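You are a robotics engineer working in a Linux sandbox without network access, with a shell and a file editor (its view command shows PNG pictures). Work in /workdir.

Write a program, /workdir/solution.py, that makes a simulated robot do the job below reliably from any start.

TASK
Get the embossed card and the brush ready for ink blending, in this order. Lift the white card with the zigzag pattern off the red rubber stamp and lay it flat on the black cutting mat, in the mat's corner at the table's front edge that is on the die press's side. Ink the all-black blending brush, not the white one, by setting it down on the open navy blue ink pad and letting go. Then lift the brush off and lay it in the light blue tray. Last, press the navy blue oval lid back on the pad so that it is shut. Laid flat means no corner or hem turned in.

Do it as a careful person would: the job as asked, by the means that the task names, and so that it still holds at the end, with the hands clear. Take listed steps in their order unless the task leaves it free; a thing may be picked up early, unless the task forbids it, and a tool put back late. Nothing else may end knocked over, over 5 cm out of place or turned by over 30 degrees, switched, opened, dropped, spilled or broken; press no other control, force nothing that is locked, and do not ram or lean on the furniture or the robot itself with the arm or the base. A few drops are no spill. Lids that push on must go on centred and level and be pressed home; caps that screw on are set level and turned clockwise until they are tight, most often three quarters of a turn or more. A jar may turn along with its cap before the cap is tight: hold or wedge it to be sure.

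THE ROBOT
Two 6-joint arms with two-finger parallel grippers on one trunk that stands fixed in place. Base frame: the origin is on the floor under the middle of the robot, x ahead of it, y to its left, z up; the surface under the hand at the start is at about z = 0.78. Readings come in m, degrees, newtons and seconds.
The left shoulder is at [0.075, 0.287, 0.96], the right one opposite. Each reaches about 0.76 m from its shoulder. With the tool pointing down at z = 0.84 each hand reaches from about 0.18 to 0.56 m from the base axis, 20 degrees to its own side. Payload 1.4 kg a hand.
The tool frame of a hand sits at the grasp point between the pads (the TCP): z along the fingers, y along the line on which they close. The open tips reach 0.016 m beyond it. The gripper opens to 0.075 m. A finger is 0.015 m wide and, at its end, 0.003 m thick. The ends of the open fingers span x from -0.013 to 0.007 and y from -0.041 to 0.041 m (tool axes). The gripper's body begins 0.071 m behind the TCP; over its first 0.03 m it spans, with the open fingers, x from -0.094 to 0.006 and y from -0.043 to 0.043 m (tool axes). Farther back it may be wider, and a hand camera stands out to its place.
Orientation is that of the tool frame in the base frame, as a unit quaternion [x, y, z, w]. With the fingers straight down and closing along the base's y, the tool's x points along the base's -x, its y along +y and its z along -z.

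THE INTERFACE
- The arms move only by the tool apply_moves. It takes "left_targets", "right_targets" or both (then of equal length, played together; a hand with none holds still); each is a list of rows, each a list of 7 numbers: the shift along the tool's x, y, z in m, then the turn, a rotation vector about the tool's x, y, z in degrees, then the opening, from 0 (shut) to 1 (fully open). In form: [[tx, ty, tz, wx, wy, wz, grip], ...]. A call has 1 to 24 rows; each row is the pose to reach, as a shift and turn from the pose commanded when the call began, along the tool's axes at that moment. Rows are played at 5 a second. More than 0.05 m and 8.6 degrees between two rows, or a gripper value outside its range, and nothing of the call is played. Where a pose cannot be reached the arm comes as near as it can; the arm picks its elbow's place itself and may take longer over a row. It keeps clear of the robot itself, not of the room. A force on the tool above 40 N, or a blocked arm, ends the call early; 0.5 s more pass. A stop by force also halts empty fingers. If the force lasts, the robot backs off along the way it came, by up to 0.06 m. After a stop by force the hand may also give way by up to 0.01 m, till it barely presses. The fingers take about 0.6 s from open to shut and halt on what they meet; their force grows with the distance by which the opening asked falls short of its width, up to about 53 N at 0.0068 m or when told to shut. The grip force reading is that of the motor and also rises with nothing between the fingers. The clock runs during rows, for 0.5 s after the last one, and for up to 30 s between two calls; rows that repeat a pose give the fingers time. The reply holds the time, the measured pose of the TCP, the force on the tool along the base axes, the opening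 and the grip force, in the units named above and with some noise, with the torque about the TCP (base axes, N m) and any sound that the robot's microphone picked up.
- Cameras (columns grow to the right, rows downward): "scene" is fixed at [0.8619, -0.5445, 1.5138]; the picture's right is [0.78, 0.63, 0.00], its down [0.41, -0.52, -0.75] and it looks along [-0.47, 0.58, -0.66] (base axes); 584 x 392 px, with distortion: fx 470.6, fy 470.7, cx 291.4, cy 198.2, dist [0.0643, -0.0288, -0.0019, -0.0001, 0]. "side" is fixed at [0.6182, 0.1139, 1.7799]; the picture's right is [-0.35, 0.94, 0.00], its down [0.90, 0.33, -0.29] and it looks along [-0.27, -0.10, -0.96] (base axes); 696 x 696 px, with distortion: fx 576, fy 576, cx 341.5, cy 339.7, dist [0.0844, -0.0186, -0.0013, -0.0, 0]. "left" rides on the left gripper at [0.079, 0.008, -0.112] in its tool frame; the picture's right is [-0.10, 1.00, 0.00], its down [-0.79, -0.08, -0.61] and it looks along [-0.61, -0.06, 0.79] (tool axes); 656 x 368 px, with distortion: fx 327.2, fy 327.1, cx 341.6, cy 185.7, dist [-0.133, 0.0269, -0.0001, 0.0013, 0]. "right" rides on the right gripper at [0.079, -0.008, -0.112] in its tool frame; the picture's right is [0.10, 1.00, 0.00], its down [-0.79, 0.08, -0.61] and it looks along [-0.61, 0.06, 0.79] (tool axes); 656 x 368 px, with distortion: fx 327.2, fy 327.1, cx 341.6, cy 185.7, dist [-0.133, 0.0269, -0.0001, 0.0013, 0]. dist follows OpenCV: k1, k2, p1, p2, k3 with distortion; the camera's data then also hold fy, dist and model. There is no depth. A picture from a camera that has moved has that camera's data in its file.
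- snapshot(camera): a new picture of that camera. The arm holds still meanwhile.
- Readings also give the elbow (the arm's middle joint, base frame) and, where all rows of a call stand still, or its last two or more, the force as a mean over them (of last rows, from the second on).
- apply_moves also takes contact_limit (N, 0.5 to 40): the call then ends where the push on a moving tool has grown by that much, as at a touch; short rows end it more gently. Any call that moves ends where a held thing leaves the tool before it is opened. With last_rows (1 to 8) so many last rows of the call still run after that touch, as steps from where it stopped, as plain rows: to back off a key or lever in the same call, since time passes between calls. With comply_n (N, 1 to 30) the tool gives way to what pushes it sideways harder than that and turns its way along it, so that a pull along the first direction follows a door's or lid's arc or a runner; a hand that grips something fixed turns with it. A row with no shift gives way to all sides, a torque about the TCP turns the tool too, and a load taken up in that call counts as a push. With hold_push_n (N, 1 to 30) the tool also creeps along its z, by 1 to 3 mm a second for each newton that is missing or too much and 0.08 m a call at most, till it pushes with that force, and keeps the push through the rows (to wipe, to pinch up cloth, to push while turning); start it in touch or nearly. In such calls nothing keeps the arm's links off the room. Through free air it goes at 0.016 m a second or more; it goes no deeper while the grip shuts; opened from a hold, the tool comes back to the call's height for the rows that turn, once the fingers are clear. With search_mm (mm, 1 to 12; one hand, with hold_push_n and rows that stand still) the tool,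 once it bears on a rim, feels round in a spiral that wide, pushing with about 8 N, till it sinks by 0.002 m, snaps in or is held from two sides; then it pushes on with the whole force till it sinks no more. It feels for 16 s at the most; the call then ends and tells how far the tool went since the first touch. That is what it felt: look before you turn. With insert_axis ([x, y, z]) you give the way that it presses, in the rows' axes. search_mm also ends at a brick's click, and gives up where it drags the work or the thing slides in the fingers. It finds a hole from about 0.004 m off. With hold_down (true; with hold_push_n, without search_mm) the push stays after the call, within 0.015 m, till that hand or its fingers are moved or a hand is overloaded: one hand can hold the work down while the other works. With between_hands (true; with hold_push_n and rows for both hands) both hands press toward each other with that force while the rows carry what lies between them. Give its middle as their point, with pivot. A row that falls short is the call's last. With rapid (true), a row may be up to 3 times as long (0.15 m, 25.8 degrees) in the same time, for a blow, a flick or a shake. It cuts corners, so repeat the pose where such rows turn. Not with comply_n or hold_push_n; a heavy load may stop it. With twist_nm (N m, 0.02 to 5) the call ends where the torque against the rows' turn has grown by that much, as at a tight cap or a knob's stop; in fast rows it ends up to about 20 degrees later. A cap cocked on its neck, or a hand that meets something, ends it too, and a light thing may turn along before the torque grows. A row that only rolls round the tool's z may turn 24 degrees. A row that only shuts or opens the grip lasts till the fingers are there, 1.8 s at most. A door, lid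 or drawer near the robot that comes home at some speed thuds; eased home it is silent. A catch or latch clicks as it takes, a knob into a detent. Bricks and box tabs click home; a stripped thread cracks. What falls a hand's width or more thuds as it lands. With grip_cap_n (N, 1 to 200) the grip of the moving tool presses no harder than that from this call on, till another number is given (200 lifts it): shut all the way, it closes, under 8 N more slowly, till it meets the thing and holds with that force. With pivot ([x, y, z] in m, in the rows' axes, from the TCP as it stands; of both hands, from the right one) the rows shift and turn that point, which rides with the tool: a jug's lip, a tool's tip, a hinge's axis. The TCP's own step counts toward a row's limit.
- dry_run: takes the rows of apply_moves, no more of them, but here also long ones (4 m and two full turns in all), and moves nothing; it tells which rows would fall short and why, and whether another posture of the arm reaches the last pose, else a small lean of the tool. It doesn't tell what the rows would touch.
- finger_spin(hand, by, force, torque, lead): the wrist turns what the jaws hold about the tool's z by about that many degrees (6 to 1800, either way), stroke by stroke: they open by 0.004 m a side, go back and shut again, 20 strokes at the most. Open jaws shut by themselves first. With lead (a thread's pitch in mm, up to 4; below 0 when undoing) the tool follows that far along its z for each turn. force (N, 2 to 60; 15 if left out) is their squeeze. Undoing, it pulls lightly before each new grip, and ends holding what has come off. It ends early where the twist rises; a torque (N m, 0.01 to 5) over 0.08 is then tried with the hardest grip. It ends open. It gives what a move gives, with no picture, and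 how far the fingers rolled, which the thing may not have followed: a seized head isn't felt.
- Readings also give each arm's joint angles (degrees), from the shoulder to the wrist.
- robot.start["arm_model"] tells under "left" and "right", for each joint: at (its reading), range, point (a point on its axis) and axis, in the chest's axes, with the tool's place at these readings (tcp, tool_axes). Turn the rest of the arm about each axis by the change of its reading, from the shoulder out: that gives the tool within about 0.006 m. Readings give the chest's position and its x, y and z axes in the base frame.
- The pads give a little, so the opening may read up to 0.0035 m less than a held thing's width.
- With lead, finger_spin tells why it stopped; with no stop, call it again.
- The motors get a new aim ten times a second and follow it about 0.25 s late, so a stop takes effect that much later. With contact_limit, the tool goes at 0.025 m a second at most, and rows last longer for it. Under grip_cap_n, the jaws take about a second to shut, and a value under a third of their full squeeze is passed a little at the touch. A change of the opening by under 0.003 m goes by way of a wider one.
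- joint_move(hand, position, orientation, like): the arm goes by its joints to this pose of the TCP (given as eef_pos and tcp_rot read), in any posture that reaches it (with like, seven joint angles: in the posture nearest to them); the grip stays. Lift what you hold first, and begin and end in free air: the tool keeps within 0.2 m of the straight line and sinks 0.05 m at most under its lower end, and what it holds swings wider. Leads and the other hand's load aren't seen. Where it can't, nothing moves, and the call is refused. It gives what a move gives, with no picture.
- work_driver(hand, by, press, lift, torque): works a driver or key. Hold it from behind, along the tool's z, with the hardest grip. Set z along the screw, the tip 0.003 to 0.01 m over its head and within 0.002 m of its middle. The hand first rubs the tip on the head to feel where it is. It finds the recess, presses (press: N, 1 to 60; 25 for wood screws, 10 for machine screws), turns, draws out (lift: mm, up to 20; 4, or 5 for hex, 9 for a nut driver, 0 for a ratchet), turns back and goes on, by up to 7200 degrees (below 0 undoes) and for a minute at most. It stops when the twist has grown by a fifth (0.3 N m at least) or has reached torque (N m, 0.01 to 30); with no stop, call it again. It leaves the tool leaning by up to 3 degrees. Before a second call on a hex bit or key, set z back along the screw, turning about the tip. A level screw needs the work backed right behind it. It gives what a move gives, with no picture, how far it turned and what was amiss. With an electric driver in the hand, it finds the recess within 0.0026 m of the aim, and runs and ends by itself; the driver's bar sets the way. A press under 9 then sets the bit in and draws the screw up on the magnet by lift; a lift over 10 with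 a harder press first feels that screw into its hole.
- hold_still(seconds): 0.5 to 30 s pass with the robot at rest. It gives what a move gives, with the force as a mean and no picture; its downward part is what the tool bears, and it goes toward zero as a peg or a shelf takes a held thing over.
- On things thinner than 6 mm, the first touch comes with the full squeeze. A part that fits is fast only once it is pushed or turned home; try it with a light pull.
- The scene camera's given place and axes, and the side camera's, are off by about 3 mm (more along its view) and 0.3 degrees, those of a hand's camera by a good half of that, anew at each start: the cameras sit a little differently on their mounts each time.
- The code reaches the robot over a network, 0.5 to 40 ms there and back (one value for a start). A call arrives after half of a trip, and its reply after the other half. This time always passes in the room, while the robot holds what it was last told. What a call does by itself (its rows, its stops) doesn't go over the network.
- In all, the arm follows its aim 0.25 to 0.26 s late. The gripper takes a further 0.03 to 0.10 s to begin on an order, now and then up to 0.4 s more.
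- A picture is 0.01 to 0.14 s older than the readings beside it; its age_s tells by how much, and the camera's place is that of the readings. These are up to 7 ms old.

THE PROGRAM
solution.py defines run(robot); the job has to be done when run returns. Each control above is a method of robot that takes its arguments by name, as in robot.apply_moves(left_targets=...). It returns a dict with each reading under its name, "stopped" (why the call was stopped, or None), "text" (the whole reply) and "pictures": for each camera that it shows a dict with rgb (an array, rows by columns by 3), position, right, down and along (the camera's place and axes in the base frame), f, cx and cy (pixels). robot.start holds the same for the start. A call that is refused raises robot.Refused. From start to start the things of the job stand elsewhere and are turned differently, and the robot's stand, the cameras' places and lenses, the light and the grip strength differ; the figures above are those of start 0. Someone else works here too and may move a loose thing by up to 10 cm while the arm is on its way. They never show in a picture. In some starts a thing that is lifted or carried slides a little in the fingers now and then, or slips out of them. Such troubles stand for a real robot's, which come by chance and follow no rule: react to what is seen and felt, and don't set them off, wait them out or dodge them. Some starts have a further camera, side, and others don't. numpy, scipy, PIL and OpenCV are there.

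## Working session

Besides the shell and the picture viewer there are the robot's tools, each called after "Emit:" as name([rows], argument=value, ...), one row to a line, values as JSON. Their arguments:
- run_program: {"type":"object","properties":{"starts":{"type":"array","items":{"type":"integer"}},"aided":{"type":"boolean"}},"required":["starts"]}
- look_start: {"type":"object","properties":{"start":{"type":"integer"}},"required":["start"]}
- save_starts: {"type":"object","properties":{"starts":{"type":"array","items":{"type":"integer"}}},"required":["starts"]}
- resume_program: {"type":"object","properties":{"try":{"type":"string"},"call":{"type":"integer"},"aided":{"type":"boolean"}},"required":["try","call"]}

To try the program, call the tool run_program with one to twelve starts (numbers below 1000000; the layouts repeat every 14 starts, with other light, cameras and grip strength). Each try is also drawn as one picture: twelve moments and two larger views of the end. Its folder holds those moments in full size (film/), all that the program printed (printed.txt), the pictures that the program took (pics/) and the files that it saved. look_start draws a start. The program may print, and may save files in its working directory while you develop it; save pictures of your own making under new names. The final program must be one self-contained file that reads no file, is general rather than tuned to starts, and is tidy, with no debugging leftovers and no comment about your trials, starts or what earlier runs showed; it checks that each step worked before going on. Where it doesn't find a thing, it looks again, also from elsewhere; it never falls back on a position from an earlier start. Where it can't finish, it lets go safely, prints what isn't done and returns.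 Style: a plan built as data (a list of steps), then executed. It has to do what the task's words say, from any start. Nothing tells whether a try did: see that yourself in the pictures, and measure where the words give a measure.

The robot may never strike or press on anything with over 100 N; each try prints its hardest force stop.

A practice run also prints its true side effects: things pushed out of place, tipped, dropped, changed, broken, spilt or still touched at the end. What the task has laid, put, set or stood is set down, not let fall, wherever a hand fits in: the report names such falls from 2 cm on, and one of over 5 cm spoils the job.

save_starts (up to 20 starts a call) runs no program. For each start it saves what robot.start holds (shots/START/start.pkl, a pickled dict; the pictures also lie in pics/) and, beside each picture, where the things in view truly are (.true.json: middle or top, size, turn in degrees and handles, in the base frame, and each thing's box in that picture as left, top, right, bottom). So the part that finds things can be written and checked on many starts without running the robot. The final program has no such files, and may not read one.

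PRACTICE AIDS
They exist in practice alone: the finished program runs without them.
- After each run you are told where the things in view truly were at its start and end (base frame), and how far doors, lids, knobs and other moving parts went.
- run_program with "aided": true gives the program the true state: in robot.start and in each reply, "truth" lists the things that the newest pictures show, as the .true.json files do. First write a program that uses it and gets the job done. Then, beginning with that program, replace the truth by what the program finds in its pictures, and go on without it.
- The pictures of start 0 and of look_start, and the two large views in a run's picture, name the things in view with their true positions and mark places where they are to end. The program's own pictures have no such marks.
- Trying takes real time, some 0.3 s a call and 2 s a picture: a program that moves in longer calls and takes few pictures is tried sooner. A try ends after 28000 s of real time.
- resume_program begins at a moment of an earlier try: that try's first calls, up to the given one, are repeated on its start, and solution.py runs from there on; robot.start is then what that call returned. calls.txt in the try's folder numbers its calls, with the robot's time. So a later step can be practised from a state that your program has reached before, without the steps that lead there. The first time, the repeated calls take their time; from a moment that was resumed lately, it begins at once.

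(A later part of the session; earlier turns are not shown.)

```bash
cd /workdir; cat src/d_arm.py
```

```text
# ---------------------------------------------------------------------------- arms

JOINTS = [0, 1, 3, 4, 5, 6]                             # the listed joints that really turn
LINK_MASSES = np.array([1.2, 0.9, 0.45, 0.4, 0.6])      # rough, for the sag under gravity
USUAL_SAG = np.array([0, 0.06, 0.06, 0.5, 0.3, 0.1]) * DEG
FRICTION_LAG = np.array([0.33, 0.7, 0.3, 0.18, 0.27, 0.27]) * DEG
FREE_PLAY = 0.16 * DEG      # either way, of the first joint; weight takes up that of the others

# The unknowns of an arm's reading error, and how large each is expected to be.
OFFSET, SAG, DRIFT, MOUNT, GRID = (slice(0, 6), slice(6, 12), slice(12, 15), slice(15, 18),
                                   slice(18, 21))
ERROR_SIZE = np.r_[np.array([0.4, 0.6, 0.6, 4, 4, 4]) * DEG,
                   np.array([0.01, 0.05, 0.1, 0.2, 0.3, 0.2]) * DEG,
                   [0.003] * 3, [0.0015] * 3, 0.02, 0.02, 0.5 * DEG]


def hand_solids(opening):
    """The gripper as convex solids in the tool frame: body, finger carriages and fingers."""
    half = opening / 2
    solids = [box((-0.094, 0.006), (-0.046, 0.046), (-0.062, -0.09))]
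    for s in (-1, 1):
        solids.append(box((-0.08, 0.005), (-s * 0.04, s * (half + 0.022)), (-0.056, -0.07)))
        solids.append(np.vstack([box((-0.005, 0.005), (s * half, s * (half + 0.003)), (TIP,)),
                                 box((-0.075, 0.005), (s * half, s * (half + 0.023)),
                                     (-0.048, -0.07))]))
    return solids


def hand_points(opening):
    """Points all over the gripper and its camera, in the tool frame."""
    solids = hand_solids(opening) + [box((0.06, 0.11), (-0.025, 0.025), (-0.14, -0.099))]
    return np.vstack([np.linspace(a, b, 7) for solid in solids for a, b in combinations(solid, 2)])


OPEN_HAND = hand_points(FULL_OPENING)


def slanted(heading, slope, roll):
    """Tool axes with the fingers pointing along a heading and this far below the level."""
    return rot_z(heading) @ rot([0, slope - np.pi / 2, 0]) @ DOWN @ rot_z(roll)


class Arm:
    """One arm. Goals are true poses; the reading error is taken out on the way to the motors."""

    def __init__(self, body, side):
        self.body, self.side = body, side
        start = body.robot.start
        model = start["arm_model"][side]
        chest = pose(np.array(start["chest axes"]).T, start["chest position"])
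        axes = np.array(model["axis"])[JOINTS] @ chest[:3, :3].T
        self.axes = axes / np.linalg.norm(axes, axis=1, keepdims=True)
        self.pivots = apply(chest, np.array(model["point"])[JOINTS])
        self.home = np.array(model["at"])[JOINTS] * DEG
        self.limits = np.array(model["range"])[JOINTS].T * DEG + [[3 * DEG], [-3 * DEG]]
        self.limits[0, 2] = 24 * DEG        # keeps the elbow bent
        tool_axes = Rotation.from_matrix(np.array(model["tool_axes"]).T).as_matrix()
        self.home_tool = chest @ pose(tool_axes, model["tcp"])
        self.shoulder = self.pivots[0]
        self.outward = np.sign(self.shoulder[1])
        self.mount = None
        self.error = np.zeros(len(ERROR_SIZE))
        self.sightings = []
        self.command = self.read_pose()
        self.swivel = self.motors()[0]      # the first joint's angle, which trails its motor's
        self.lead = np.zeros(6)
        self.stopped = False
        self.opening = self.reading("width")
        self.taken_at = None                # where it took what it holds, and with which opening

    # ---- kinematics

    def chain(self, q):
        """The tool's pose, the joints' axes and a point on each axis at joint angles q."""
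        T, axes, pivots = np.eye(4), [], []
        for axis, pivot, angle in zip(self.axes, self.pivots, q - self.home):
            axes.append(T[:3, :3] @ axis)
            pivots.append(apply(T, pivot))
            turn = rot(axis * angle)
            T = T @ pose(turn, pivot - turn @ pivot)
        return T @ self.home_tool, np.array(axes), np.array(pivots)

    def bent(self, q, error):
        """The angles that the joints truly have when the motors read q."""
        tool, axes, pivots = self.chain(q)
        centres = np.vstack([(pivots[1:5] + pivots[2:6]) / 2, apply(tool, [-0.035, 0, -0.09])])
        borne = np.triu(np.ones((6, 5)), -1) * LINK_MASSES
        moment = borne @ centres - borne.sum(1, keepdims=True) * pivots
        torque = 9.81 * (axes[:, 1] * moment[:, 0] - axes[:, 0] * moment[:, 1])
        return q + error[OFFSET] + (USUAL_SAG + error[SAG]) * torque

    def drift(self, error):
        """The shift that keeps the fingertips within millimetres of their first reading."""
        astray = self.chain(self.bent(self.home, error))[0][:3, 3] - self.home_tool[:3, 3]
        return shift(*(error[DRIFT] - astray))

    def solve(self, goal, q=None):
        """The motor angles that bring the tool truly to a pose, or None if it is out of reach."""
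        goal = inverse(self.drift(self.error)) @ goal
        if q is None:
            heading = self.heading(goal[:3, 3])
            q = np.array([heading * self.axes[0, 2], 0.6, 1.5, 0.8, np.pi / 2, 0])
            tool, axes, _ = self.chain(q)
            q[5] = difference(goal, tool)[3:] @ axes[5]
        sizes = [np.inf] * 4
        for _ in range(25):
            tool, axes, pivots = self.chain(self.bent(q, self.error))
            miss = difference(goal, tool) * [1, 1, 1, 0.2, 0.2, 0.2]
            sizes.append(np.linalg.norm(miss))
            if sizes[-1] < 5e-5:
                return q
            if sizes[-1] > 0.9 * sizes[-4]:
                break
            slope = np.vstack([np.cross(axes, tool[:3, 3] - pivots).T, 0.2 * axes.T])
            step = np.linalg.solve(slope.T @ slope + 1e-5 * np.eye(6), slope.T @ miss)
            q = np.clip(q + step * min(1, 0.5 / np.abs(step).max()), *self.limits)
        return None

    def reaches(self, *goals, margin=0.0):
        """Whether it can take all these poses, clear of its stand and of its joints' limits."""
        for goal in goals:
            points = apply(goal, OPEN_HAND)
            if ((points[:, 0] < STAND_FRONT) & (points[:, 2] < STAND_TOP)).any():
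                return False
            q = self.solve(goal)
            if q is None or (np.abs(q - self.limits) < margin * np.array([1, 1, 3, 1, 1, 1])).any():
                return False
        return True

    def heading(self, point):
        return np.arctan2(point[1] - self.shoulder[1], point[0] - self.shoulder[0])

    def distance(self, point):
        return np.hypot(point[1] - self.shoulder[1], point[0] - self.shoulder[0])

    # ---- readings

    def reading(self, name):
        return self.body.readings[f"{self.side}_{name}"]

    def read_pose(self):
        return pose(Rotation.from_quat(self.reading("tcp_rot")).as_matrix(), self.reading("eef_pos"))

    def motors(self):
        """The motor angles, sharpened with the finer reading of the tool's place."""
        q = np.array(self.reading("joint angles"))[JOINTS] * DEG
        tool, axes, pivots = self.chain(q)
        slope = np.cross(axes, tool[:3, 3] - pivots).T
        return q + np.linalg.pinv(slope, 0.02) @ (self.reading("eef_pos") - tool[:3, 3])

    def joints(self):
        """The motor angles less the free play."""
        q = self.motors()
        self.swivel = np.clip(self.swivel, q[0] - FREE_PLAY, q[0] + FREE_PLAY)
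        return np.r_[self.swivel, q[1:]]

    def tool(self, q=None):
        """The best estimate of the tool's true pose, now or at motor angles q."""
        q = self.joints() if q is None else q
        return self.drift(self.error) @ self.chain(self.bent(q, self.error))[0]

    def balls(self):
        """The arm as a chain of (centre, radius) balls."""
        tool, _, p = self.chain(self.bent(self.joints(), self.error))
        hand = apply(tool, [[-0.044, 0, -0.08], [-0.044, -0.03, -0.06], [-0.044, 0.03, -0.06],
                            [-0.03, -0.04, -0.04], [0, -0.04, 0], [-0.03, 0.04, -0.04], [0, 0.04, 0],
                            [-0.03, 0, -0.13], [0.085, 0, -0.12], [0, 0, 0]])
        links = [(p[0] - [0, 0, 0.05], p[1], 0.07), (p[1], p[2], 0.065), (p[2], p[3], 0.075),
                 (p[3], p[4], 0.06), (p[3], hand[0], 0.055), (hand[1], hand[2], 0.06),
                 (hand[3], hand[4], 0.025), (hand[5], hand[6], 0.025), (hand[7], hand[8], 0.025),
                 (hand[0], hand[9], 0.025)]
        return [(centre, radius) for a, b, radius in links for centre in np.linspace(a, b, 10)]

    # ---- seeing

    def look(self, mat=None):
        """A picture from the hand; where it shows the mat's grid, the error model learns from it."""
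        view = View(self.body.robot.snapshot(camera=self.side)["pictures"][self.side])
        if self.mount is None:
            self.mount = inverse(self.chain(self.motors())[0]) @ view.pose
        view.pose = self.tool() @ self.camera()
        view.hide([apply(self.tool(), s) for s in hand_solids(self.reading("width"))],
                  self.body.other(self).balls(), margin=5)
        sighting = None if mat is None else locate_on_grid(view, mat)
        if sighting:
            self.learn(self.joints(), mat, *sighting)
            view.pose = self.tool() @ self.camera()
        return view

    def camera(self):
        """The camera's pose in the tool frame."""
        return shift(*self.error[MOUNT]) @ self.mount

    def learn(self, q, mat, camera, covariance):
        """Refit the reading error to all sightings of the grid so far."""
        play = np.diag(np.r_[0.0008, 0.0008, 0.0005, [0.15 * DEG] * 3] ** 2)
        self.sightings.append((q, camera, np.linalg.inv(np.linalg.cholesky(covariance + play))))

        def misses(error):
            to_grid = flat(*error[GRID][:2], 0, error[GRID][2]) @ inverse(mat) @ self.drift(error)
            mount = shift(*error[MOUNT]) @ self.mount
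            return np.array([difference(to_grid @ self.chain(self.bent(angles, error))[0] @ mount, seen)
                             for angles, seen, _ in self.sightings])

        def residuals(error, squares):
            miss = misses(error)
            miss[:, :2] = 0 if squares is None else miss[:, :2] - squares
            scaled = np.concatenate([s[2] @ m for s, m in zip(self.sightings, miss)])
            return np.r_[scaled / (1 + (scaled / 3) ** 2) ** 0.25, error / ERROR_SIZE]

        error = self.error.copy()
        if len(self.sightings) <= 3:
            error = least_squares(residuals, error, x_scale=ERROR_SIZE, args=(None,), max_nfev=12).x
            phase = np.angle(np.exp(2j * np.pi * misses(error)[:, :2] / GRID_PITCH).sum(0))
            error[GRID][:2] -= phase * GRID_PITCH / (2 * np.pi)
        squares = np.round(misses(error)[:, :2] / GRID_PITCH) * GRID_PITCH
        self.error = least_squares(residuals, error, x_scale=ERROR_SIZE, args=(squares,), max_nfev=8).x

    # ---- moving

    def play(self, commands, **options):
        """Send poses, as the motors read them, with the present opening."""
        for first in range(0, len(commands), 24):
            part = commands[first:first + 24]
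            steps = [inverse(self.command) @ T for T in part]
            grip = float(np.clip(self.opening / FULL_OPENING, 0, 1))
            rows = [[*S[:3, 3].tolist(), *(rotvec(S[:3, :3]) / DEG).tolist(), grip] for S in steps]
            reply = self.body.note(self.body.robot.apply_moves(**{f"{self.side}_targets": rows},
                                                               **options))
            self.command = part[-1]
            if reply["stopped"]:
                self.command, self.lead, self.stopped = self.read_pose(), np.zeros(6), True
                raise StepFailed(f"the {self.side} arm stopped: {reply['stopped']}")

    def aim(self, goal):
        q = self.solve(goal, self.joints())
        q = self.solve(goal) if q is None else q
        if q is None:
            raise StepFailed(f"the {self.side} arm cannot reach {np.round(goal[:3, 3], 3)}")
        return q

    def line_to(self, command, pace, least=1):
        step = difference(command, self.command)
        count = max(least, np.linalg.norm(step[:3]) / pace, np.linalg.norm(step[3:]) / (4 * pace))
        count = int(np.ceil(count))
        return [between(self.command, command, (i + 1) / count) for i in range(count)]

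    def move(self, *goals, pace=0.02):
        """Go in straight lines, without minding the few millimetres that friction leaves."""
        for goal in goals:
            self.lead = np.zeros(6)
            self.play(self.line_to(self.chain(self.aim(goal))[0], pace))

    def swing(self, goal, pace=0.03):
        """Go a long way joint by joint, changing height evenly."""
        start, end = self.joints(), self.aim(goal)
        path = [self.chain(q)[0] for q in np.linspace(start, end, 61)]
        for T, z in zip(path, np.linspace(path[0][2, 3], path[-1][2, 3], 61)):
            T[2, 3] = max(T[2, 3], z)
        commands, last = [], self.command
        for T, following in zip(path, path[1:]):
            step = difference(following, last)
            if np.linalg.norm(step[:3]) > pace or np.linalg.norm(step[3:]) > 4 * pace:
                commands.append(T)
                last = T
        self.lead = np.zeros(6)
        commands += [path[-1]] * 2
        self.play(self.line_to(commands[0], 0.035) + commands[1:])

    def settle(self, goal, within=0.0007, tries=8):
        """Creep onto a pose: lead each joint by its friction, then trim away what is left."""
        target = self.aim(goal)
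        way = np.clip((target - self.joints()) / (0.4 * DEG), -1, 1)
        self.lead = way * FRICTION_LAG + (1 - np.abs(way)) * self.lead
        command, trim = self.chain(target + self.lead)[0], np.zeros(3)
        most = 0.002 + 0.018 * self.distance(goal[:3, 3])
        sweep = np.cross(self.axes[0], goal[:3, 3] - self.shoulder)
        for _ in range(tries):
            self.play(self.line_to(shift(*trim) @ command, 0.005, least=2))
            miss = (goal - self.tool())[:3, 3]
            if np.hypot(*miss[:2]) < within and abs(miss[2]) < 1.4 * within:
                break
            way = np.clip(miss @ sweep / np.linalg.norm(sweep) / within, -1, 1) ** 3
            slack = way * FREE_PLAY - abs(way) * (self.motors()[0] - self.swivel)
            trim = np.clip(trim + (miss + slack * sweep) * [0.65, 0.65, 1.0], -most, most)
        TRACE('  settle', _, goal[:3, 3].round(4), (miss * 1000).round(1), (trim * 1000).round(1), self.reading('contact_force'))
        return miss

    def grip(self, opening, **options):
        self.opening = opening
        self.play([self.command] * 3, **options)
        return self.reading("width")

    def above(self, goal):
        """A pose at travelling height over this one, drawn in as far as the reach demands."""
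        inward = -rot_z(self.heading(goal[:3, 3]))[:, 0]
        lifted = [shift(*inward[:2] * by, max(0, TRAVEL_Z - goal[2, 3])) @ goal
                  for by in (0, 0.02, 0.04, 0.07, -0.03)]
        return next((T for T in lifted if self.solve(T) is not None), None)

    def rise(self):
        lacking = TRAVEL_Z - self.tool()[2, 3]
        if lacking > 0.015:
            goal = self.above(self.tool())
            if goal is None:
                self.play(self.line_to(shift(z=lacking) @ self.command, 0.02))
            else:
                self.move(goal)

    def travel(self, goal):
        """Go to a pose with the empty hand, over everything on the table."""
        way = difference(goal, self.tool())
        if np.hypot(*way[:2]) > 0.02 or np.linalg.norm(way[3:]) > 15 * DEG:
            self.rise()
            overhead = self.above(goal)
            self.swing(goal if overhead is None else overhead)
            if overhead is None or np.allclose(overhead, goal):
                return
        self.move(goal)

    def park(self):
        """Draw the hand aside, out of the cameras' and the other arm's way."""
        turn = rot_z(self.outward * 55 * DEG)
        goal = pose(turn @ DOWN, np.r_[self.shoulder[:2], TABLE_Z + 0.19] + turn @ [0.2, 0, 0])
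        if apart(goal, self.tool()) > 0.03:
            self.travel(goal)

    def release(self, opening):
        """Open the fingers and draw them back along their own length."""
        self.taken_at = None
        self.grip(opening)
        start = self.tool()
        for back in (0.012, 0.035):
            if self.solve(start @ shift(z=-back), self.joints()) is not None:
                self.settle(start @ shift(z=-back), tries=1)

    def recover(self):
        """After a mishap: put back what is held, get clear and take up a known command again."""
        if self.taken_at and self.reading("width") > 0.0003:
            place, opening = self.taken_at
            self.move(shift(z=place[2, 3] + 0.04 - self.tool()[2, 3]) @ self.tool())
            self.swing(shift(z=0.04) @ place, pace=0.015)
            self.settle(place, tries=3)
            self.release(opening)
        elif self.tool()[2, 3] < TRAVEL_Z - 0.03:
            self.play(self.line_to(self.read_pose() @ shift(z=-0.03), 0.01))
        self.taken_at = None
        self.rise()
        if self.stopped:
            here = self.read_pose()
            self.body.note(self.body.robot.joint_move(
                hand=self.side, position=self.reading("eef_pos"), orientation=self.reading("tcp_rot"),
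                like=self.reading("joint angles")))
            self.command, self.stopped = here, False


class Body:
    """The robot: its newest readings, its two arms and its fixed cameras."""

    def __init__(self, robot):
        self.robot = robot
        self.readings = dict(robot.start)
        self.sounds = []
        self.arms = [Arm(self, "left"), Arm(self, "right")]
        self.cameras = [name for name in ("side", "scene") if name in robot.start["pictures"]]

    def note(self, reply):
        self.readings.update(reply)
        self.sounds += [line for line in reply["text"].splitlines() if line.startswith("heard")]
        return reply

    def other(self, arm):
        return self.arms[arm is self.arms[0]]

    def overview(self):
        views = [View(self.robot.snapshot(camera=name)["pictures"][name]) for name in self.cameras]
        for view in views:
            view.hide(balls=[ball for arm in self.arms for ball in arm.balls()])
        return views
```

```bash
cd /workdir; cat src/e_bench.py src/f_card.py
```

```text
# ---------------------------------------------------------------------------- finding things

def viewpoint(spot, turn, z=TRAVEL_Z):
    """The pose with these tool axes, at this height, from which the hand's camera sees a spot well."""
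    camera, way = turn @ [0.079, 0, -0.112], turn @ [-0.45, 0, 0.89]
    return pose(turn, spot - camera - way * (spot[2] - z - camera[2]) / way[2])


def viewpoints(arm, spot, slopes_and_rolls):
    poses = (viewpoint(spot, slanted(arm.heading(spot), slope * DEG, roll * DEG * arm.outward))
             for slope, roll in slopes_and_rolls)
    return (T for T in poses if arm.reaches(T))


GRID_VIEWS = [(85, 0), (80, -60), (65, 0), (80, 60), (55, 80), (55, -60), (52, 0), (42, 80)]
CLOSE_VIEWS = [(90, 90), (90, -45), (90, 0), (75, 95), (75, -95), (60, 95), (60, -95), (45, 95),
               (45, -95), (33, 95), (33, -95)]


class Bench:
    """What is known of the things on the table, and the ways of finding out more."""

    def __init__(self, robot):
        self.body = Body(robot)
        self.places = {}
        self.doubted = set()        # things that a close look did not find where they were thought to be
        self.calibrated = set()
        self.grid = None            # the mat as first seen: the frame that the arms calibrate in
        self.press_side = None      # 1 if the die press is left of the mat, -1 if right

    def resting(self, thing, T):
        """The pose in which a thing lies at this place, given what is under it."""
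        def over(support, point=(0, 0, 0)):
            known = support in self.places
            return apply(inverse(self.places[support]) @ T, point)[:2] if known else np.ones(2)

        level = flat(*T[:2, 3], TABLE_Z, yaw_of(T))
        if thing is CARD and np.abs(over(STAMP)).max() < STAMP_SIZE / 2:
            return shift(z=STAMP_Z - TABLE_Z) @ level
        if thing is BRUSH and np.linalg.norm(over(PAD, (BRUSH_HEEL, 0, 0)) / FELT_SIZE) < 0.55:
            return level @ shift(BRUSH_HEEL, 0, FELT_HEIGHT) @ ON_ITS_HEEL
        if thing is BRUSH and (np.abs(over(TRAY)) < TRAY_INSIDE / 2).all():
            return shift(z=TRAY_FLOOR) @ level
        if thing is LID and np.linalg.norm(over(PAD)) < 0.02:
            return shift(z=LID_SEAT) @ level
        return shift(z=MAT_Z - TABLE_Z) @ level if thing in (CARD, STAMP) else level

    def wide_views(self, fixed_first=True):
        """Sets of pictures of the whole table: from the fixed cameras, then from each hand."""
        for source in [None] * fixed_first + self.body.arms + [None] * (not fixed_first):
            for arm in self.body.arms:
                arm.park()
            yield self.body.overview() if source is None else self.sweep(source)

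    def sweep(self, arm):
        views, arm.opening = [], FULL_OPENING
        for heading, slope in ((45, 70), (5, 70), (0, 90), (-50, 90), (-45, 70)):
            turn = slanted(arm.outward * heading * DEG, slope * DEG, 0)
            ahead = rot_z(arm.outward * heading * DEG)[:2, 0]
            goal = pose(turn, np.r_[arm.shoulder[:2] + 0.28 * ahead, TABLE_Z + 0.2])
            if arm.reaches(goal):
                arm.travel(goal)
                views.append(arm.look())
        return views

    def find(self, thing):
        """Where a thing is; if that is not known, it is looked for all over its part of the table."""
        if thing in self.places:
            return self.places[thing]
        if thing is MAT:
            around, reach = shift(0.7, 0, TABLE_Z), (0.25, 0.7)
        elif thing in (CARD, STAMP):
            around, reach = shift(z=0.004) @ self.find(MAT), np.array(MAT_SIZE) / 2 + 0.02
        else:
            around, reach = shift(0.39, 0, TABLE_Z), (0.23, 0.6)
        for views in self.wide_views(thing not in self.doubted):
            sightings = list(filter(None, (self.spot(view, thing, around, reach) for view in views)))
            if sightings:
                self.places[thing] = max(sightings, key=lambda s: s.matched * s.in_sight ** 0.5).pose
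                return self.places[thing]
        raise StepFailed(f"the {thing.name} is not to be seen")

    def spot(self, view, thing, around, reach):
        """Search one picture for a thing. Gives a sure sighting or None."""
        T, score = search([view], thing, around, reach)
        if score < UNSEEN + 0.23 * thing.enough:
            return None
        sighting = self.sight(view, thing, T)
        return sighting if sighting.matched > thing.enough and sighting.in_sight > thing.least_seen else None

    def sight(self, view, thing, T):
        """Fit a thing that is expected near a pose."""
        pixels = thing.grain * 3 * view.focal / np.linalg.norm((view.pose - T)[:3, 3])
        first = int(np.clip(pixels, 5, 24))
        sighting = fit([view], thing, self.resting(thing, T), reaches=(first, first // 2 + 1, 4))
        TRACE('   fit', thing.name, round(sighting.matched, 2), round(sighting.in_sight, 2), ERR(thing, sighting.pose))
        return sighting

    def measure(self, view, thing):
        """Place a known thing anew from a close picture. Gives how far it was off, or None."""
        before = self.places[thing]
        sighting = self.sight(view, thing, before)
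        if sighting.matched < thing.enough or sighting.in_sight < 0.3:
            sighting = self.spot(view, thing, flat(*before[:3, 3], 0), 0.14) or sighting
        if sighting.matched < 0.8 * thing.enough or sighting.in_sight < 0.3:
            return None
        turned = yaw_of(sighting.pose) - yaw_of(before)
        self.places[thing] = sighting.pose @ pose(rot_z(wrap(turned, thing.period) - turned))
        return apart(sighting.pose, before)

    def crowding(self, thing, T, others=()):
        """How far a thing in this pose reaches over the cluttered mat, the stand or other things."""
        points = np.vstack(thing.placed(T))
        depths = [0, STAND_FRONT + 0.01 - points[:, 0].min()]
        for other, margin in [(MAT, -0.01)] + [(other, 0.01) for other in others]:
            half = np.vstack(other.solids)[:, :2].max(0) + margin
            depths.append((half - np.abs(apply(inverse(self.find(other)), points)[:, :2])).min(1).max())
        return max(depths)

    def inspect(self, arm, thing, turn=None):
        """Go and measure a thing from close by, trying other sides if need be. Gives the picture."""
        spot = self.find(thing)[:3, 3]
        self.prepare(arm)
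        first = [] if turn is None else [T for T in [viewpoint(spot, turn)] if arm.reaches(T)]
        for goal in chain(first, islice(viewpoints(arm, spot, CLOSE_VIEWS), 2)):
            arm.rise()
            arm.opening = FULL_OPENING
            arm.travel(goal)
            view = arm.look()
            if self.measure(view, thing) is not None:
                return view
        del self.places[thing]
        self.doubted ^= {thing}
        raise StepFailed(f"the {thing.name} is not where it was seen before")

    def prepare(self, arm):
        """Clear the way for an arm; before its first job, let it learn its error from the grid."""
        self.body.other(arm).park()
        if arm in self.calibrated:
            return
        spot = apply(self.grid, [0.07 - MAT_SIZE[0] / 2, arm.outward * (MAT_SIZE[1] / 2 - 0.08), 0])
        arm.opening, looks = FULL_OPENING, {}
        for goal in islice(viewpoints(arm, spot, GRID_VIEWS), 5):
            arm.travel(goal)
            looks[arm.look(self.grid)] = arm.joints()
        for view, q in looks.items():
            view.pose = arm.tool(q) @ arm.camera()
        mat, matched, _ = fit(list(looks), MAT, self.places[MAT], reaches=(30, 12, 4))
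        TRACE('mat by hand', round(matched, 2), ERR(MAT, mat))
        if matched > 0.5:       # the grid leaves a shift by whole squares open; the mat's edges settle it
            arm.error[DRIFT] += spot - apply(mat @ inverse(self.places[MAT]), spot)
        self.calibrated.add(arm)


def find_mat(bench):
    mat = bench.find(MAT)
    if mat[:2, 0] @ mat[:2, 3] < 0:
        mat = mat @ pose(rot_z(np.pi))      # its x then points away from the table's front edge
    bench.places[MAT], bench.grid = mat, shift(z=MAT_Z - TABLE_Z) @ mat


def find_press_side(bench):
    """The die press is the one large green thing beside the mat."""
    areas = {1: 0, -1: 0}                   # square centimetres
    for views in bench.wide_views():
        for side, view in product(areas, views):
            spots = np.meshgrid(np.arange(-0.5, 0.35, 0.01), side * np.arange(0.33, 1, 0.01), 0.04)
            pixels = view.project(apply(bench.grid, np.stack(spots, -1)[:, :, 0]))
            like, free = view.sample(GREEN(*view.hsv), pixels)
            areas[side] = max(areas[side], ndimage.binary_opening(free & (like > 0.5), np.ones((3, 3))).sum())
        side = max(areas, key=areas.get)
        if areas[side] > 75 + areas[-side]:
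            bench.press_side = side
            return
    raise StepFailed("the die press is not to be seen")


# ---------------------------------------------------------------------------- the card

CARD_MARGIN = 0.03          # from the mat's two edges
SCOOP_OPENING, SCOOP_SLOPE, SCOOP_DEPTH = 0.03, 24 * DEG, 0.013
LAYING_SLOPE, LAYING_HEIGHT = 35 * DEG, 0.025
CARD_CORNERS = box(*(np.outer(CARD_SIZE, (-0.5, 0.5))), (0,))


def card_goal(bench):
    inset = (np.array(MAT_SIZE) - CARD_SIZE[::-1]) / 2 - CARD_MARGIN
    return bench.places[MAT] @ flat(-inset[0], bench.press_side * inset[1], MAT_Z - TABLE_Z, np.pi / 2)


def card_arm(bench):
    return min(bench.body.arms, key=lambda arm: arm.distance(card_goal(bench)[:3, 3]))


def on_stamp(bench, points):
    """How far inside the stamp's outline these points lie."""
    return STAMP_SIZE / 2 - np.abs(apply(inverse(bench.places[STAMP]), points)[..., :2]).max(-1)


def sideways(lip, roll, slope, opening, ahead=0.0, z=MAT_Z):
    """The hand on its side, pointing along the x of `lip`, its lower fingertip there at height z."""
    turn = slanted(yaw_of(lip), slope, roll)
    tip = [0, -np.sign(turn[2, 1]) * (opening / 2 + 0.003), TIP]
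    return pose(turn, np.r_[apply(lip, [ahead, 0, 0])[:2], z] - turn @ tip)


@dataclass
class Scoop:
    pull: np.ndarray        # the shift that makes the card overhang the stamp enough
    lip: np.ndarray         # where and which way a finger goes under it, in the card's frame
    roll: float
    goal: np.ndarray        # the card's pose as laid


def plan_scoop(bench, arm):
    card, corner = bench.places[CARD], card_goal(bench)
    toward = np.r_[(corner - card)[:2, 3] / apart(corner, card), 0]
    end, edge = np.where(toward @ card[:3, :2] > 0, 1, -1)
    hand = hand_points(SCOOP_OPENING)
    lips = [(0, flat(end * (CARD_SIZE[0] / 2 - 0.028), edge * CARD_SIZE[1] / 2, 0, -edge * np.pi / 2)),
            (60, flat(end * CARD_SIZE[0] / 2, edge * (CARD_SIZE[1] / 2 - 0.028), 0, (end + 1) * np.pi / 2))]
    options = product(lips, (0, 10, -10, 20, -20, 30, -30), (1, -1), (0, 10, -10, 25, -25, 50, -50, 90))
    for (_, lip), skew, side, askew in sorted(options, key=lambda o: o[0][0] + abs(o[1]) - 20 * o[2] + 1.5 * abs(o[3])):
        lip, roll = lip @ pose(rot_z(skew * DEG)), side * bench.press_side * np.pi / 2
        under = sideways(card @ lip, roll, SCOOP_SLOPE, SCOOP_OPENING, SCOOP_DEPTH)
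        low = apply(under, hand)
        low = low[low[:, 2] < STAMP_Z + 0.003]
        pulls = (by * toward for by in np.arange(0, 0.2, 0.004))
        pull = next((p for p in pulls if on_stamp(bench, low + p).max() < -0.007), None)
        if pull is None or on_stamp(bench, card[:3, 3] + pull) < 0.005:
            continue
        goal = corner @ pose(rot_z(askew * DEG))
        if (goal @ lip)[:2, 0] @ (goal[:2, 3] - arm.shoulder[:2]) < 0:
            goal = goal @ pose(rot_z(np.pi))
        before = sideways(card @ lip, roll, SCOOP_SLOPE, SCOOP_OPENING, -0.015)
        laid = sideways(goal @ lip, roll, LAYING_SLOPE, 0, z=MAT_Z + LAYING_HEIGHT)
        if arm.reaches(shift(*pull) @ under, shift(*pull) @ before, laid, laid @ shift(z=-0.035), margin=DEG):
            TRACE('scoop plan', pull.round(3), skew, side, askew)
            return Scoop(pull, lip, roll, goal)
    return None


def stroke(arm, start, end):
    """Put the fingertips down on the card, draw it along and lift them off."""
    arm.travel(shift(z=0.03) @ start)
    arm.settle(shift(z=0.012) @ start, 0.0015, tries=3)
    arm.settle(start, 0.0015, tries=3)
    way = difference(end, start)
    count = int(max(np.hypot(*way[:2]) / 0.0125, abs(way[5]) / (6 * DEG))) + 1
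    for i in range(1, count + 1):
        arm.settle(shift(z=-0.001) @ between(start, end, i / count), tries=1)
    arm.move(shift(z=0.04) @ end, pace=0.01)


def pull_card(bench, arm, pull):
    """Draw the card along with one fingertip, set down ahead of its middle so that it trails."""
    card = bench.resting(CARD, bench.places[CARD])
    touch = card[:3, 3] + 0.026 * pull / np.linalg.norm(pull)
    lip, roll = flat(*touch, arm.heading(touch)), bench.press_side * np.pi / 2
    for slope, margin in product((40, 33, 27), (4, 0)):
        start = sideways(lip, roll, slope * DEG, 0.02, z=card[2, 3] - 0.001)
        if arm.reaches(start, shift(z=0.03) @ start, shift(*pull) @ start, margin=margin * DEG):
            arm.opening, bench.places[CARD] = 0.02, shift(*pull) @ card
            return stroke(arm, start, shift(*pull) @ start)
    raise StepFailed("the card is out of reach")


def slide_card(bench, arm, goal):
    """Shift and turn the card toward a pose under two fingertips."""
    card = bench.resting(CARD, bench.places[CARD])
    turn = np.clip(wrap(yaw_of(goal) - yaw_of(card), np.pi), -40 * DEG, 40 * DEG)
    heading = arm.heading((card + goal)[:3, 3] / 2)
    for slope in (85, 75, 65, 57, 50):
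        axes = [slanted(heading + part * turn, slope * DEG, 0) for part in (-0.5, 0.5)]
        start, end = (pose(a, T[:3, 3] - [0, 0, 0.001] - a @ [0.005, 0, TIP]) for a, T in zip(axes, (card, goal)))
        if arm.reaches(start, end, shift(z=0.04) @ start, shift(z=0.04) @ end, margin=2 * DEG):
            arm.opening, bench.places[CARD] = 0.045, flat(*goal[:3, 3], yaw_of(card) + turn)
            return stroke(arm, start, end)
    pull_card(bench, arm, np.r_[(goal - card)[:2, 3] * min(1, 0.1 / apart(goal, card)), 0])


def look_at_card(bench, arm):
    bench.find(STAMP)
    bench.measure(bench.inspect(arm, CARD), STAMP)


def scoop_card(bench, arm, scoop):
    """Slip the lower finger under the card's overhang and pinch it."""
    def hand(ahead, height):
        return sideways(bench.places[CARD] @ scoop.lip, scoop.roll, SCOOP_SLOPE, SCOOP_OPENING,
                        ahead, MAT_Z + height)

    arm.opening = SCOOP_OPENING
    arm.travel(hand(-0.015, 0.05))
    off = bench.measure(arm.look(), CARD)
    if off is not None and off > 0.012:
        raise StepFailed("the card has been moved")
    arm.settle(hand(-0.012, 0.012), 0.0015, tries=3)
    arm.settle(hand(-0.010, -0.001), 0.001, tries=4)
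    for ahead in np.linspace(-0.003, SCOOP_DEPTH, 4):
        arm.settle(hand(ahead, -0.001), 0.001, tries=2)
    width = arm.grip(0, grip_cap_n=200)
    TRACE('card width', width, ERR(CARD, bench.places[CARD]))
    if width < 0.0004:
        arm.release(SCOOP_OPENING)
        raise StepFailed("the fingers closed on nothing")
    arm.taken_at = hand(SCOOP_DEPTH, 0.001), SCOOP_OPENING


def lay_card(bench, arm, scoop):
    """Carry the pinched card low over the mat, set its far edge down, then the near one."""
    start, end = bench.places[CARD] @ scoop.lip, scoop.goal @ scoop.lip
    hang = apply(inverse(scoop.lip), CARD_CORNERS)[:, 0].max() * np.sin(SCOOP_SLOPE)

    def hand(lip, slope=SCOOP_SLOPE, z=STAMP_Z + hang + 0.012):
        return sideways(lip, scoop.roll, slope, 0, SCOOP_DEPTH, z)

    arm.settle(hand(start), 0.004, tries=2)
    TRACE('lifted', ERR(CARD, bench.places[CARD], arm))
    halfway = pose(between(start, end, 0.75)[:3, :3], between(start, end, 0.3)[:3, 3])
    arm.move(hand(halfway), hand(end), pace=0.012)
    bench.places[CARD] = scoop.goal
    TRACE('over', ERR(CARD, scoop.goal, arm))
    arm.settle(hand(end, z=MAT_Z + hang - 0.005), 0.002, tries=2)
    arm.settle(hand(end, LAYING_SLOPE, MAT_Z + LAYING_HEIGHT), 0.002, tries=3)
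    TRACE('down', ERR(CARD, scoop.goal, arm))
    for opening in (0.012, 0.026):
        arm.grip(opening)
        TRACE('open', ERR(CARD, scoop.goal, arm))
    arm.release(0.04)


def move_card(bench):
    """Lift the card off the stamp into the corner. One that is off the stamp is left to be slid."""
    arm = card_arm(bench)
    for _ in range(5):
        look_at_card(bench, arm)
        if on_stamp(bench, bench.places[CARD][:3, 3]) < 0:
            return
        scoop = plan_scoop(bench, arm)
        if scoop is None:
            way = (card_goal(bench) - bench.places[CARD])[:2, 3]
            pull_card(bench, arm, np.r_[0.03 * way / np.linalg.norm(way), 0])
        elif scoop.pull.any():
            pull_card(bench, arm, scoop.pull * (1 + 0.009 / np.linalg.norm(scoop.pull)))
        else:
            scoop_card(bench, arm, scoop)
            return lay_card(bench, arm, scoop)
    raise StepFailed("the card does not come to overhang the stamp")


def square_card(bench):
    """Check that the card lies flat in the corner, and slide it there if it does not."""
    arm = card_arm(bench)
    for _ in range(6):
        view = bench.inspect(arm, CARD)
        mat, matched, _ = fit([view], MAT, bench.places[MAT], ON_LEVEL * [1, 1, 1, 1, 1, 0.02], (24, 10, 4))
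        TRACE('mat', matched, ERR(MAT, mat))
        if matched > 0.5:
            bench.places[MAT] = mat
        goal = card_goal(bench)
        corners = apply(inverse(goal) @ bench.places[CARD], CARD_CORNERS)
        TRACE('card beyond', (np.abs(corners[:, :2]) - CARD_SIZE / 2).max())
        if (np.abs(corners[:, :2]) < CARD_SIZE / 2 + 0.011).all():
            return
        slide_card(bench, arm, goal)
    raise StepFailed("the card does not lie in the corner")
```

```bash
cd /workdir; cat src/g_carry.py src/h_plan.py src/z_dbg.py; cat dev/rep.sh dev/ed.py
```

```text
# ---------------------------------------------------------------------------- the brush and the lid

CARRY_Z = TABLE_Z + 0.036       # of a carried thing's foot: over the tray's rim, yet no long fall
HOVER = 0.035                   # of the open hand, over the pose in which it grasps


@dataclass
class Handling:
    """How a thing is held: from above, the fingers closing across its length."""
    thing: Thing
    point: tuple        # the point of it that comes between the fingers
    depth: float        # how far the fingertips reach beyond that point
    opening: float
    widths: tuple       # what the gripper may read when it holds the thing
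    squeeze: float
    leans: range        # the directions, in degrees from its length, in which the hand may lean
    within: float       # how exactly it is set down

    def holds(self, arm):
        return self.widths[0] < arm.reading("width") < self.widths[1]

    def grasps(self):
        """Tool poses in the thing's frame, each with a cost."""
        leans = [(0, 0)] + list(product((10, 20, 30), self.leans))
        for (lean, way), flip in product(leans, (0, 1)):
            turn = rot(rot_z(way * DEG)[:, 1] * lean * DEG) @ rot_z(flip * np.pi) @ DOWN
            yield lean / 10 + 0.3 * (1 - flip), pose(turn, self.point) @ shift(z=self.depth - TIP)


BRUSH_HANDLING = Handling(BRUSH, (0.011, 0, 0.020), 0.010, 0.036, (0.002, 0.02), 200, range(0, 360, 45), 0.002)
LID_HANDLING = Handling(LID, (0, 0, 0.007), 0.004, FULL_OPENING, (0.06, 0.072), 25, range(0, 360, 180), 0.0006)


def brush_on_pad(bench):
    """Poses, with costs, that put the bristles on the felt's middle and the handle along the pad."""
    def lying(turn):
        return bench.find(PAD) @ flat(0, 0, FELT_HEIGHT, turn * DEG) @ shift(0.004) @ ON_ITS_HEEL

    return [(abs(askew) / 12 + 200 * bench.crowding(BRUSH, lying(askew + end), (LID, TRAY)), lying(askew + end))
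            for askew in (0, 15, -15, 30, -30, 50, -50, 75, -75) for end in (0, 180)]


def brush_in_tray(bench):
    return [(cost, bench.find(TRAY) @ flat(0, 0, TRAY_FLOOR, (sign * askew + end) * DEG))
            for askew, cost in ((27, 0), (15, 1), (37, 1.5), (4, 2)) for sign in (1, -1) for end in (0, 180)]


def lid_on_pad(bench):
    return [(0, bench.find(PAD) @ flat(0, 0, LID_SEAT, end)) for end in (0, np.pi)]


def aloft(T):
    return flat(*T[:2, 3], CARRY_Z, yaw_of(T))


def can_handle(arm, T, grasp, margin=0.0):
    """Whether the arm can hold a thing in this pose and over it, the hand's bulk well off the table."""
    bulk = apply(T @ grasp, OPEN_HAND[OPEN_HAND[:, 2] < -0.04])
    return bulk[:, 2].min() > TABLE_Z + 0.027 and arm.reaches(
        aloft(T) @ grasp, T @ grasp, shift(z=HOVER) @ T @ grasp, margin=margin)


def choose_grasp(bench, handling, targets):
    """The arm, grasp and target that make the easiest transfer."""
    source = bench.places[handling.thing]
    for margin in (6 * DEG, DEG):
        options = [(cost + extra + 10 * max(0, arm.distance(source[:3, 3]) - 0.45, arm.distance(T[:3, 3]) - 0.45),
                    arm, grasp, T) for arm in bench.body.arms for cost, grasp in handling.grasps()
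                   if can_handle(arm, source, grasp, margin) for extra, T in targets]
        for _, arm, grasp, target in sorted(options, key=lambda option: option[0]):
            if can_handle(arm, target, grasp, margin):
                TRACE('grasp', arm.side, round(_, 2), margin / DEG, grasp[:3, 2].round(2), grasp[0, 0].round(1))
                return arm, grasp, target
    raise StepFailed(f"no arm can take the {handling.thing.name} to its place")


def pick_up(bench, arm, handling, grasp):
    thing = handling.thing
    bench.inspect(arm, thing, (bench.places[thing] @ grasp)[:3, :3])
    arm.opening = handling.opening
    arm.travel(shift(z=HOVER) @ bench.places[thing] @ grasp)
    arm.settle(shift(z=0.02) @ bench.places[thing] @ grasp, 0.0015, tries=3)
    off = bench.measure(arm.look(), thing)
    if off is None or off > 0.012:
        raise StepFailed(f"the {thing.name} is not under the hand")
    goal = bench.places[thing] @ grasp
    arm.settle(shift(z=0.013) @ goal, 0.001, tries=5)
    arm.settle(shift(z=0.006) @ goal, 0.0015, tries=2)
    if arm.settle(goal, 0.001, tries=4)[2] < -0.005 and thing is LID:
        raise StepFailed("a finger came down on the lid")
    arm.grip(0, grip_cap_n=handling.squeeze)
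    TRACE('width', arm.reading('width'))
    if not handling.holds(arm):
        arm.release(handling.opening)
        raise StepFailed(f"the fingers missed the {thing.name}")
    arm.taken_at = goal, handling.opening
    arm.settle(shift(z=0.012) @ goal, tries=1)
    arm.settle(aloft(bench.places[thing]) @ grasp, 0.003, tries=2)


def carry(bench, arm, grasp, goal):
    """Take the held thing level and low to a pose, turning the way the wrist can and off the mat."""
    start = arm.tool() @ inverse(grasp)
    halfway = arm.chain((arm.joints() + arm.aim(goal @ grasp)) / 2)[0] @ inverse(grasp)
    local = inverse(bench.places[MAT]) @ flat(*(start + goal)[:2, 3] / 2, CARRY_Z, yaw_of(halfway))
    if apart(start, goal) > 0.15:
        local[0, 3] = min(local[0, 3], -MAT_SIZE[0] / 2 - 0.11)
    halfway = bench.places[MAT] @ local @ grasp
    if arm.reaches(halfway):
        arm.move(halfway, goal @ grasp, pace=0.015)
    else:
        arm.swing(goal @ grasp, pace=0.015)


def look_past(arm, handling, grasp):
    """A picture with the held thing masked out, and the grasp as it is now: things slide."""
    if not handling.holds(arm):
        raise StepFailed(f"the {handling.thing.name} has slipped out")
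    view, tool = arm.look(), arm.tool()
    T, matched, _ = fit([view], handling.thing, tool @ inverse(grasp), IN_HAND, (24, 12, 6, 4))
    if handling.thing is LID:
        T, matched, _ = fit([view], LID_RING, T, IN_HAND, (7, 4))
    TRACE('in hand', round(matched, 2), ERR(handling.thing, T), 'change', (difference(inverse(tool) @ T, inverse(grasp)) * [1000, 1000, 1000, 57, 57, 57]).round(1))
    view.hide(handling.thing.placed(T), margin=5)
    return view, inverse(T) @ tool if matched > 0.8 else grasp


def sight_target(bench, arm, handling, grasp, base, targets, target):
    """Look past the held thing at where it is to go, and follow if that has been moved.

    The best lookout is just behind the target, which leaves only a short way to go blind.
    """
    for _ in range(5):
        ahead, across = (aloft(target) @ grasp)[:2, :2].T
        lookouts = [shift(*way) @ aloft(target) for way in (-0.045 * ahead, 0.08 * across, -0.08 * across)]
        lookouts.sort(key=lambda T: max(0.015, bench.crowding(handling.thing, T)))
        off = None
        for lookout in lookouts + [aloft(target)]:
            if off is None and arm.reaches(lookout @ grasp):
                carry(bench, arm, grasp, lookout)
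                view, grasp = look_past(arm, handling, grasp)
                off = bench.measure(view, base)
        if off is None:
            raise TargetUnseen(f"the {base.name} is not to be seen past the hand")
        ranked = sorted(targets(bench), key=lambda t: t[0] + 10 * abs(wrap(yaw_of(t[1]) - yaw_of(target))))
        target = next((T for _, T in ranked if can_handle(arm, T, grasp)), None)
        if target is None:
            raise StepFailed(f"the {base.name} is out of reach with this grasp")
        if off < 0.012:
            carry(bench, arm, grasp, aloft(target))
            arm.settle(shift(z=0.011) @ target @ grasp, 2 * handling.within, tries=4)
            view, grasp = look_past(arm, handling, grasp)
            known = bench.places[base]
            if (bench.measure(view, base) or 0) < 0.012:
                bench.places[base] = known
                return grasp, target
            arm.move(aloft(target) @ grasp)
    raise StepFailed(f"the {base.name} does not stay put")


def transfer(bench, handling, base, targets):
    """Pick a thing up, set it down on a base and let go. Gives the arm and its picture of the result."""
    thing = handling.thing
    bench.find(thing)
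    arm, grasp, target = choose_grasp(bench, handling, targets(bench))
    if apart(bench.places[thing], target) > 0.06:
        bench.inspect(arm, base, (target @ grasp)[:3, :3])
    pick_up(bench, arm, handling, grasp)
    try:
        grasp, target = sight_target(bench, arm, handling, grasp, base, targets, target)
        arm.settle(shift(z=0.005) @ target @ grasp, handling.within)
        arm.settle(target @ grasp, 2 * handling.within, tries=2)
    except StepFailed:
        if not handling.holds(arm):
            bench.places[thing] = bench.resting(thing, arm.tool() @ inverse(grasp))
        raise
    TRACE('set', ERR(thing, target, arm), ERR(base, bench.places[base]))
    bench.places[thing] = target
    arm.release(handling.opening)
    view = bench.inspect(arm, thing, (target @ grasp)[:3, :3])
    view.hide(thing.placed(bench.places[thing]), margin=3)
    return arm, view


def ink_brush(bench):
    _, view = transfer(bench, BRUSH_HANDLING, PAD, brush_on_pad)
    seen = bench.measure(view, PAD) is not None
    heel = apply(inverse(bench.places[PAD]) @ bench.places[BRUSH], [BRUSH_HEEL, 0, 0])
    TRACE('heel', heel)
    if not seen or np.hypot(*heel[:2]) > 0.016:
        raise StepFailed("the bristles are not on the middle of the felt")


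def put_brush_away(bench):
    _, view = transfer(bench, BRUSH_HANDLING, TRAY, brush_in_tray)
    seen = bench.measure(view, TRAY) is not None
    points = np.vstack(BRUSH.placed(inverse(bench.places[TRAY]) @ bench.places[BRUSH]))
    TRACE('tray room', (TRAY_INSIDE / 2 - np.abs(points[:, :2])).min())
    if not seen or (np.abs(points[:, :2]) > TRAY_INSIDE / 2 + 0.002).any():
        raise StepFailed("the brush does not lie inside the tray")


def press_lid(bench, arm, most):
    """Push on the lid's middle with the shut fingers, harder and harder. Tells if it snapped home."""
    middle = apply(bench.places[LID], [0, 0, LID_HEIGHT])
    tops = [pose(slanted(arm.heading(middle), slope * DEG, 0), middle) @ shift(z=-TIP) for slope in (90, 80, 70, 60)]
    top = next((T for T in tops if arm.reaches(T, shift(z=0.03) @ T)), tops[-1])
    arm.grip(0)
    arm.travel(shift(z=0.03) @ top)
    arm.settle(shift(z=0.005) @ top, 0.001, tries=4)
    start, snapped = arm.command, False
    for depth in np.arange(0.012, 0.11, 0.005):     # the soft joints turn depth into force
        arm.play(arm.line_to(shift(z=-depth) @ start, 0.003))
        TRACE('press', round(depth, 3), arm.reading('contact_force'), (arm.tool() - top)[:3, 3].round(4))
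        snapped = any("snap" in sound or "click" in sound for sound in bench.body.sounds)
        if arm.reading("contact_force")[2] > (17 if snapped else most):
            break
    arm.play(arm.line_to(shift(z=0.03) @ start, 0.01))
    TRACE('pressed', ERR(LID, bench.places[LID], arm), ERR(PAD, bench.places[PAD]))
    return snapped


def shut_pad(bench):
    def centred():
        return apart(bench.find(LID), bench.find(PAD)) < 0.008

    bench.body.sounds.clear()
    was_on = centred()
    try:
        arm, _ = transfer(bench, LID_HANDLING, PAD, lid_on_pad)
    except TargetUnseen:
        if not was_on:
            raise
        arm = next(arm for arm in bench.body.arms if arm.taken_at)
        arm.recover()       # the pad has come up with the lid, so that holds already
        bench.inspect(arm, LID)
        press_lid(bench, arm, 32)
        return
    if not centred():
        raise StepFailed("the lid is not centred on the pad")
    if not press_lid(bench, arm, 23):
        raise StepFailed("the lid did not snap home")


# ---------------------------------------------------------------------------- the plan

@dataclass
class Step:
    """A piece of the job. Its action checks its own result and raises StepFailed if it is amiss."""
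    aim: str
    action: Callable
    attempts: int


PLAN = [
    Step("find the cutting mat", find_mat, 2),
    Step("find the die press's side of the mat", find_press_side, 2),
    Step("lift the card off the stamp and lay it on the mat", move_card, 6),
    Step("have the card lie flat in the mat's corner", square_card, 4),
    Step("set the black brush down on the ink pad", ink_brush, 8),
    Step("lay the brush in the tray", put_brush_away, 8),
    Step("press the lid on the ink pad", shut_pad, 8),
    Step("see that the card still lies in the corner", square_card, 2),
]


def on_both_arms(bench, action):
    for arm in bench.body.arms:
        try:
            action(arm)
        except (StepFailed, bench.body.robot.Refused) as trouble:
            print(f"While getting clear: {trouble}")


def carry_out(bench, step):
    for _ in range(step.attempts):
        try:
            TRACE('STEP', step.aim, bench.body.readings['time_s'])
            step.action(bench)
            return True
        except (StepFailed, bench.body.robot.Refused) as trouble:
            print(f"Trying to {step.aim}: {trouble}")
            TRACE('FAILED', trouble)
            on_both_arms(bench, Arm.recover)
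    return False


def run(robot):
    bench = Bench(robot)
    left_to_do = list(PLAN)
    while left_to_do and carry_out(bench, left_to_do[0]):
        left_to_do.pop(0)
    on_both_arms(bench, Arm.park)
    print("Not done: " + "; ".join(step.aim for step in left_to_do) if left_to_do else "All done.")


import pickle, builtins
np.set_printoptions(suppress=True, linewidth=200, precision=4)
_OUT = open('out.txt', 'w')
_N = [0]
def TRACE(*a):
    builtins.print(f'[{_N[0]}]', *a, file=_OUT, flush=True)
class _Spy:
    def __init__(s, r): s._r = r; s.start = r.start; s.Refused = r.Refused; s.truth = {}; s._t(r.start)
    def _t(s, r):
        for t in r.get('truth', []):
            if t['name'] == 'ink pad lid' and abs(t['size'][0] - 0.098) > 0.003: continue
            if t['name'] in ('blending brush', 'ink pad', 'ink pad lid') and np.hypot(*t['centre'][:2]) > 0.66: continue
            if t['name'] == 'powder tray' and 'top' in t: continue
            s.truth.setdefault(t['name'], {}).update(t)
    def __getattr__(s, n):
        f = getattr(s._r, n)
        def g(**k):
            r = f(**k); _N[0] += 1; s._t(r)
            if n != 'snapshot':
                x = [l for l in r['text'].split('\n') if not l.startswith(('time_s', 'left_', 'right_', 'chest', 'left joints', 'right joints'))]
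                if x: TRACE('REPLY', r.get('time_s'), x)
            return r
        return g
def ERR(th, T, arm=None):
    if arm and SPY.truth: arm.look()
    t = SPY.truth.get({BRUSH: 'blending brush', PAD: 'ink pad', LID: 'ink pad lid', TRAY: 'powder tray', CARD: 'zigzag card', MAT: 'cutting mat', STAMP: 'rubber background stamp'}[th])
    s = f'at {T[:3, 3].round(3)} {yaw_of(T) / DEG:.0f}'
    if not t: return s
    if th is CARD:
        c = np.array(t['own_corners']); e = c[3] - c[0] + c[2] - c[1]; G = flat(*c.mean(0) - [0, 0, 0.001], np.arctan2(e[1], e[0])); x = f'z {c[:, 2]}'
    else:
        G = flat(*t['centre'], t['yaw'] * DEG + (th is MAT) * np.pi / 2); T = T @ shift(z=t['size'][2] / 2 - 0.001 * (th is BRUSH)); x = f"tilt {np.arccos(min(1, T[2, 2])) / DEG:.0f}/{t['tilt']}"
    return f'{s} ERR {((T - G)[:3, 3] * 1000).round(1)} {wrap(yaw_of(T) - yaw_of(G), th.period) / DEG:.1f} {x}'
def _save(v, tag, arm=None):
    d = dict(rgb=v.rgb, focal=v.focal, matrix=v.matrix, dist=v.dist, pose=v.pose, free=np.packbits(v.free), truth={k: dict(t) for k, t in SPY.truth.items()})
    if arm: d.update(tool=arm.tool(), width=arm.reading('width'), error=arm.error, mount=arm.mount)
    d['rgb'] = cv2.imencode('.png', v.rgb)[1]
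    pickle.dump(d, open(f'v{_N[0]:03d}_{tag}.pkl', 'wb'))
_look = Arm.look
def _l(self, *a, **k):
    n = len(self.sightings); before = self.tool()
    v = _look(self, *a, **k); _save(v, self.side, self)
    d = difference(self.tool(), before)
    TRACE('look', self.side, self.tool()[:3, 3].round(4), *(('grid', (d[:3] * 1000).round(1), (d[3:] / DEG).round(2), 'off', (self.error[OFFSET] / DEG).round(1), 'mnt', (self.error[MOUNT] * 1000).round(1)) if len(self.sightings) > n else ()))
    return v
Arm.look = _l
_ov = Body.overview
def _o(self):
    vs = _ov(self)
    for v, n in zip(vs, self.cameras): _save(v, n)
    return vs
Body.overview = _o
_run = run
def run(robot):
    global SPY
    SPY = _Spy(robot)
    try:
        _run(SPY)
    except Exception:
        import traceback; TRACE(traceback.format_exc()); raise
#!/bin/bash
# rep.sh RUN [regex]
for d in /workdir/runs/$1*; do echo == $(basename $d); grep -E "${2:-FAILED|Error|set at|pressed|card beyond|REPLY|grasp}" $d/out.txt | sed -E 's/at \[[^]]*\] -?[0-9]+ ERR/E/g; s/ +/ /g' | cut -c1-${3:-130}; done
def sub(f,a,b):
    f='/workdir/src/'+[x for x in __import__('os').listdir('/workdir/src') if x.startswith(f)][0]
    s=open(f).read(); assert s.count(a)>=1,(f,a); open(f,'w').write(s.replace(a,b))
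def block(f,a,z,b):
    """replace from the start of a up to (not including) z"""
    f='/workdir/src/'+[x for x in __import__('os').listdir('/workdir/src') if x.startswith(f)][0]
    s=open(f).read(); i=s.index(a); j=s.index(z,i+1) if z else len(s); open(f,'w').write(s[:i]+b+s[j:])
```

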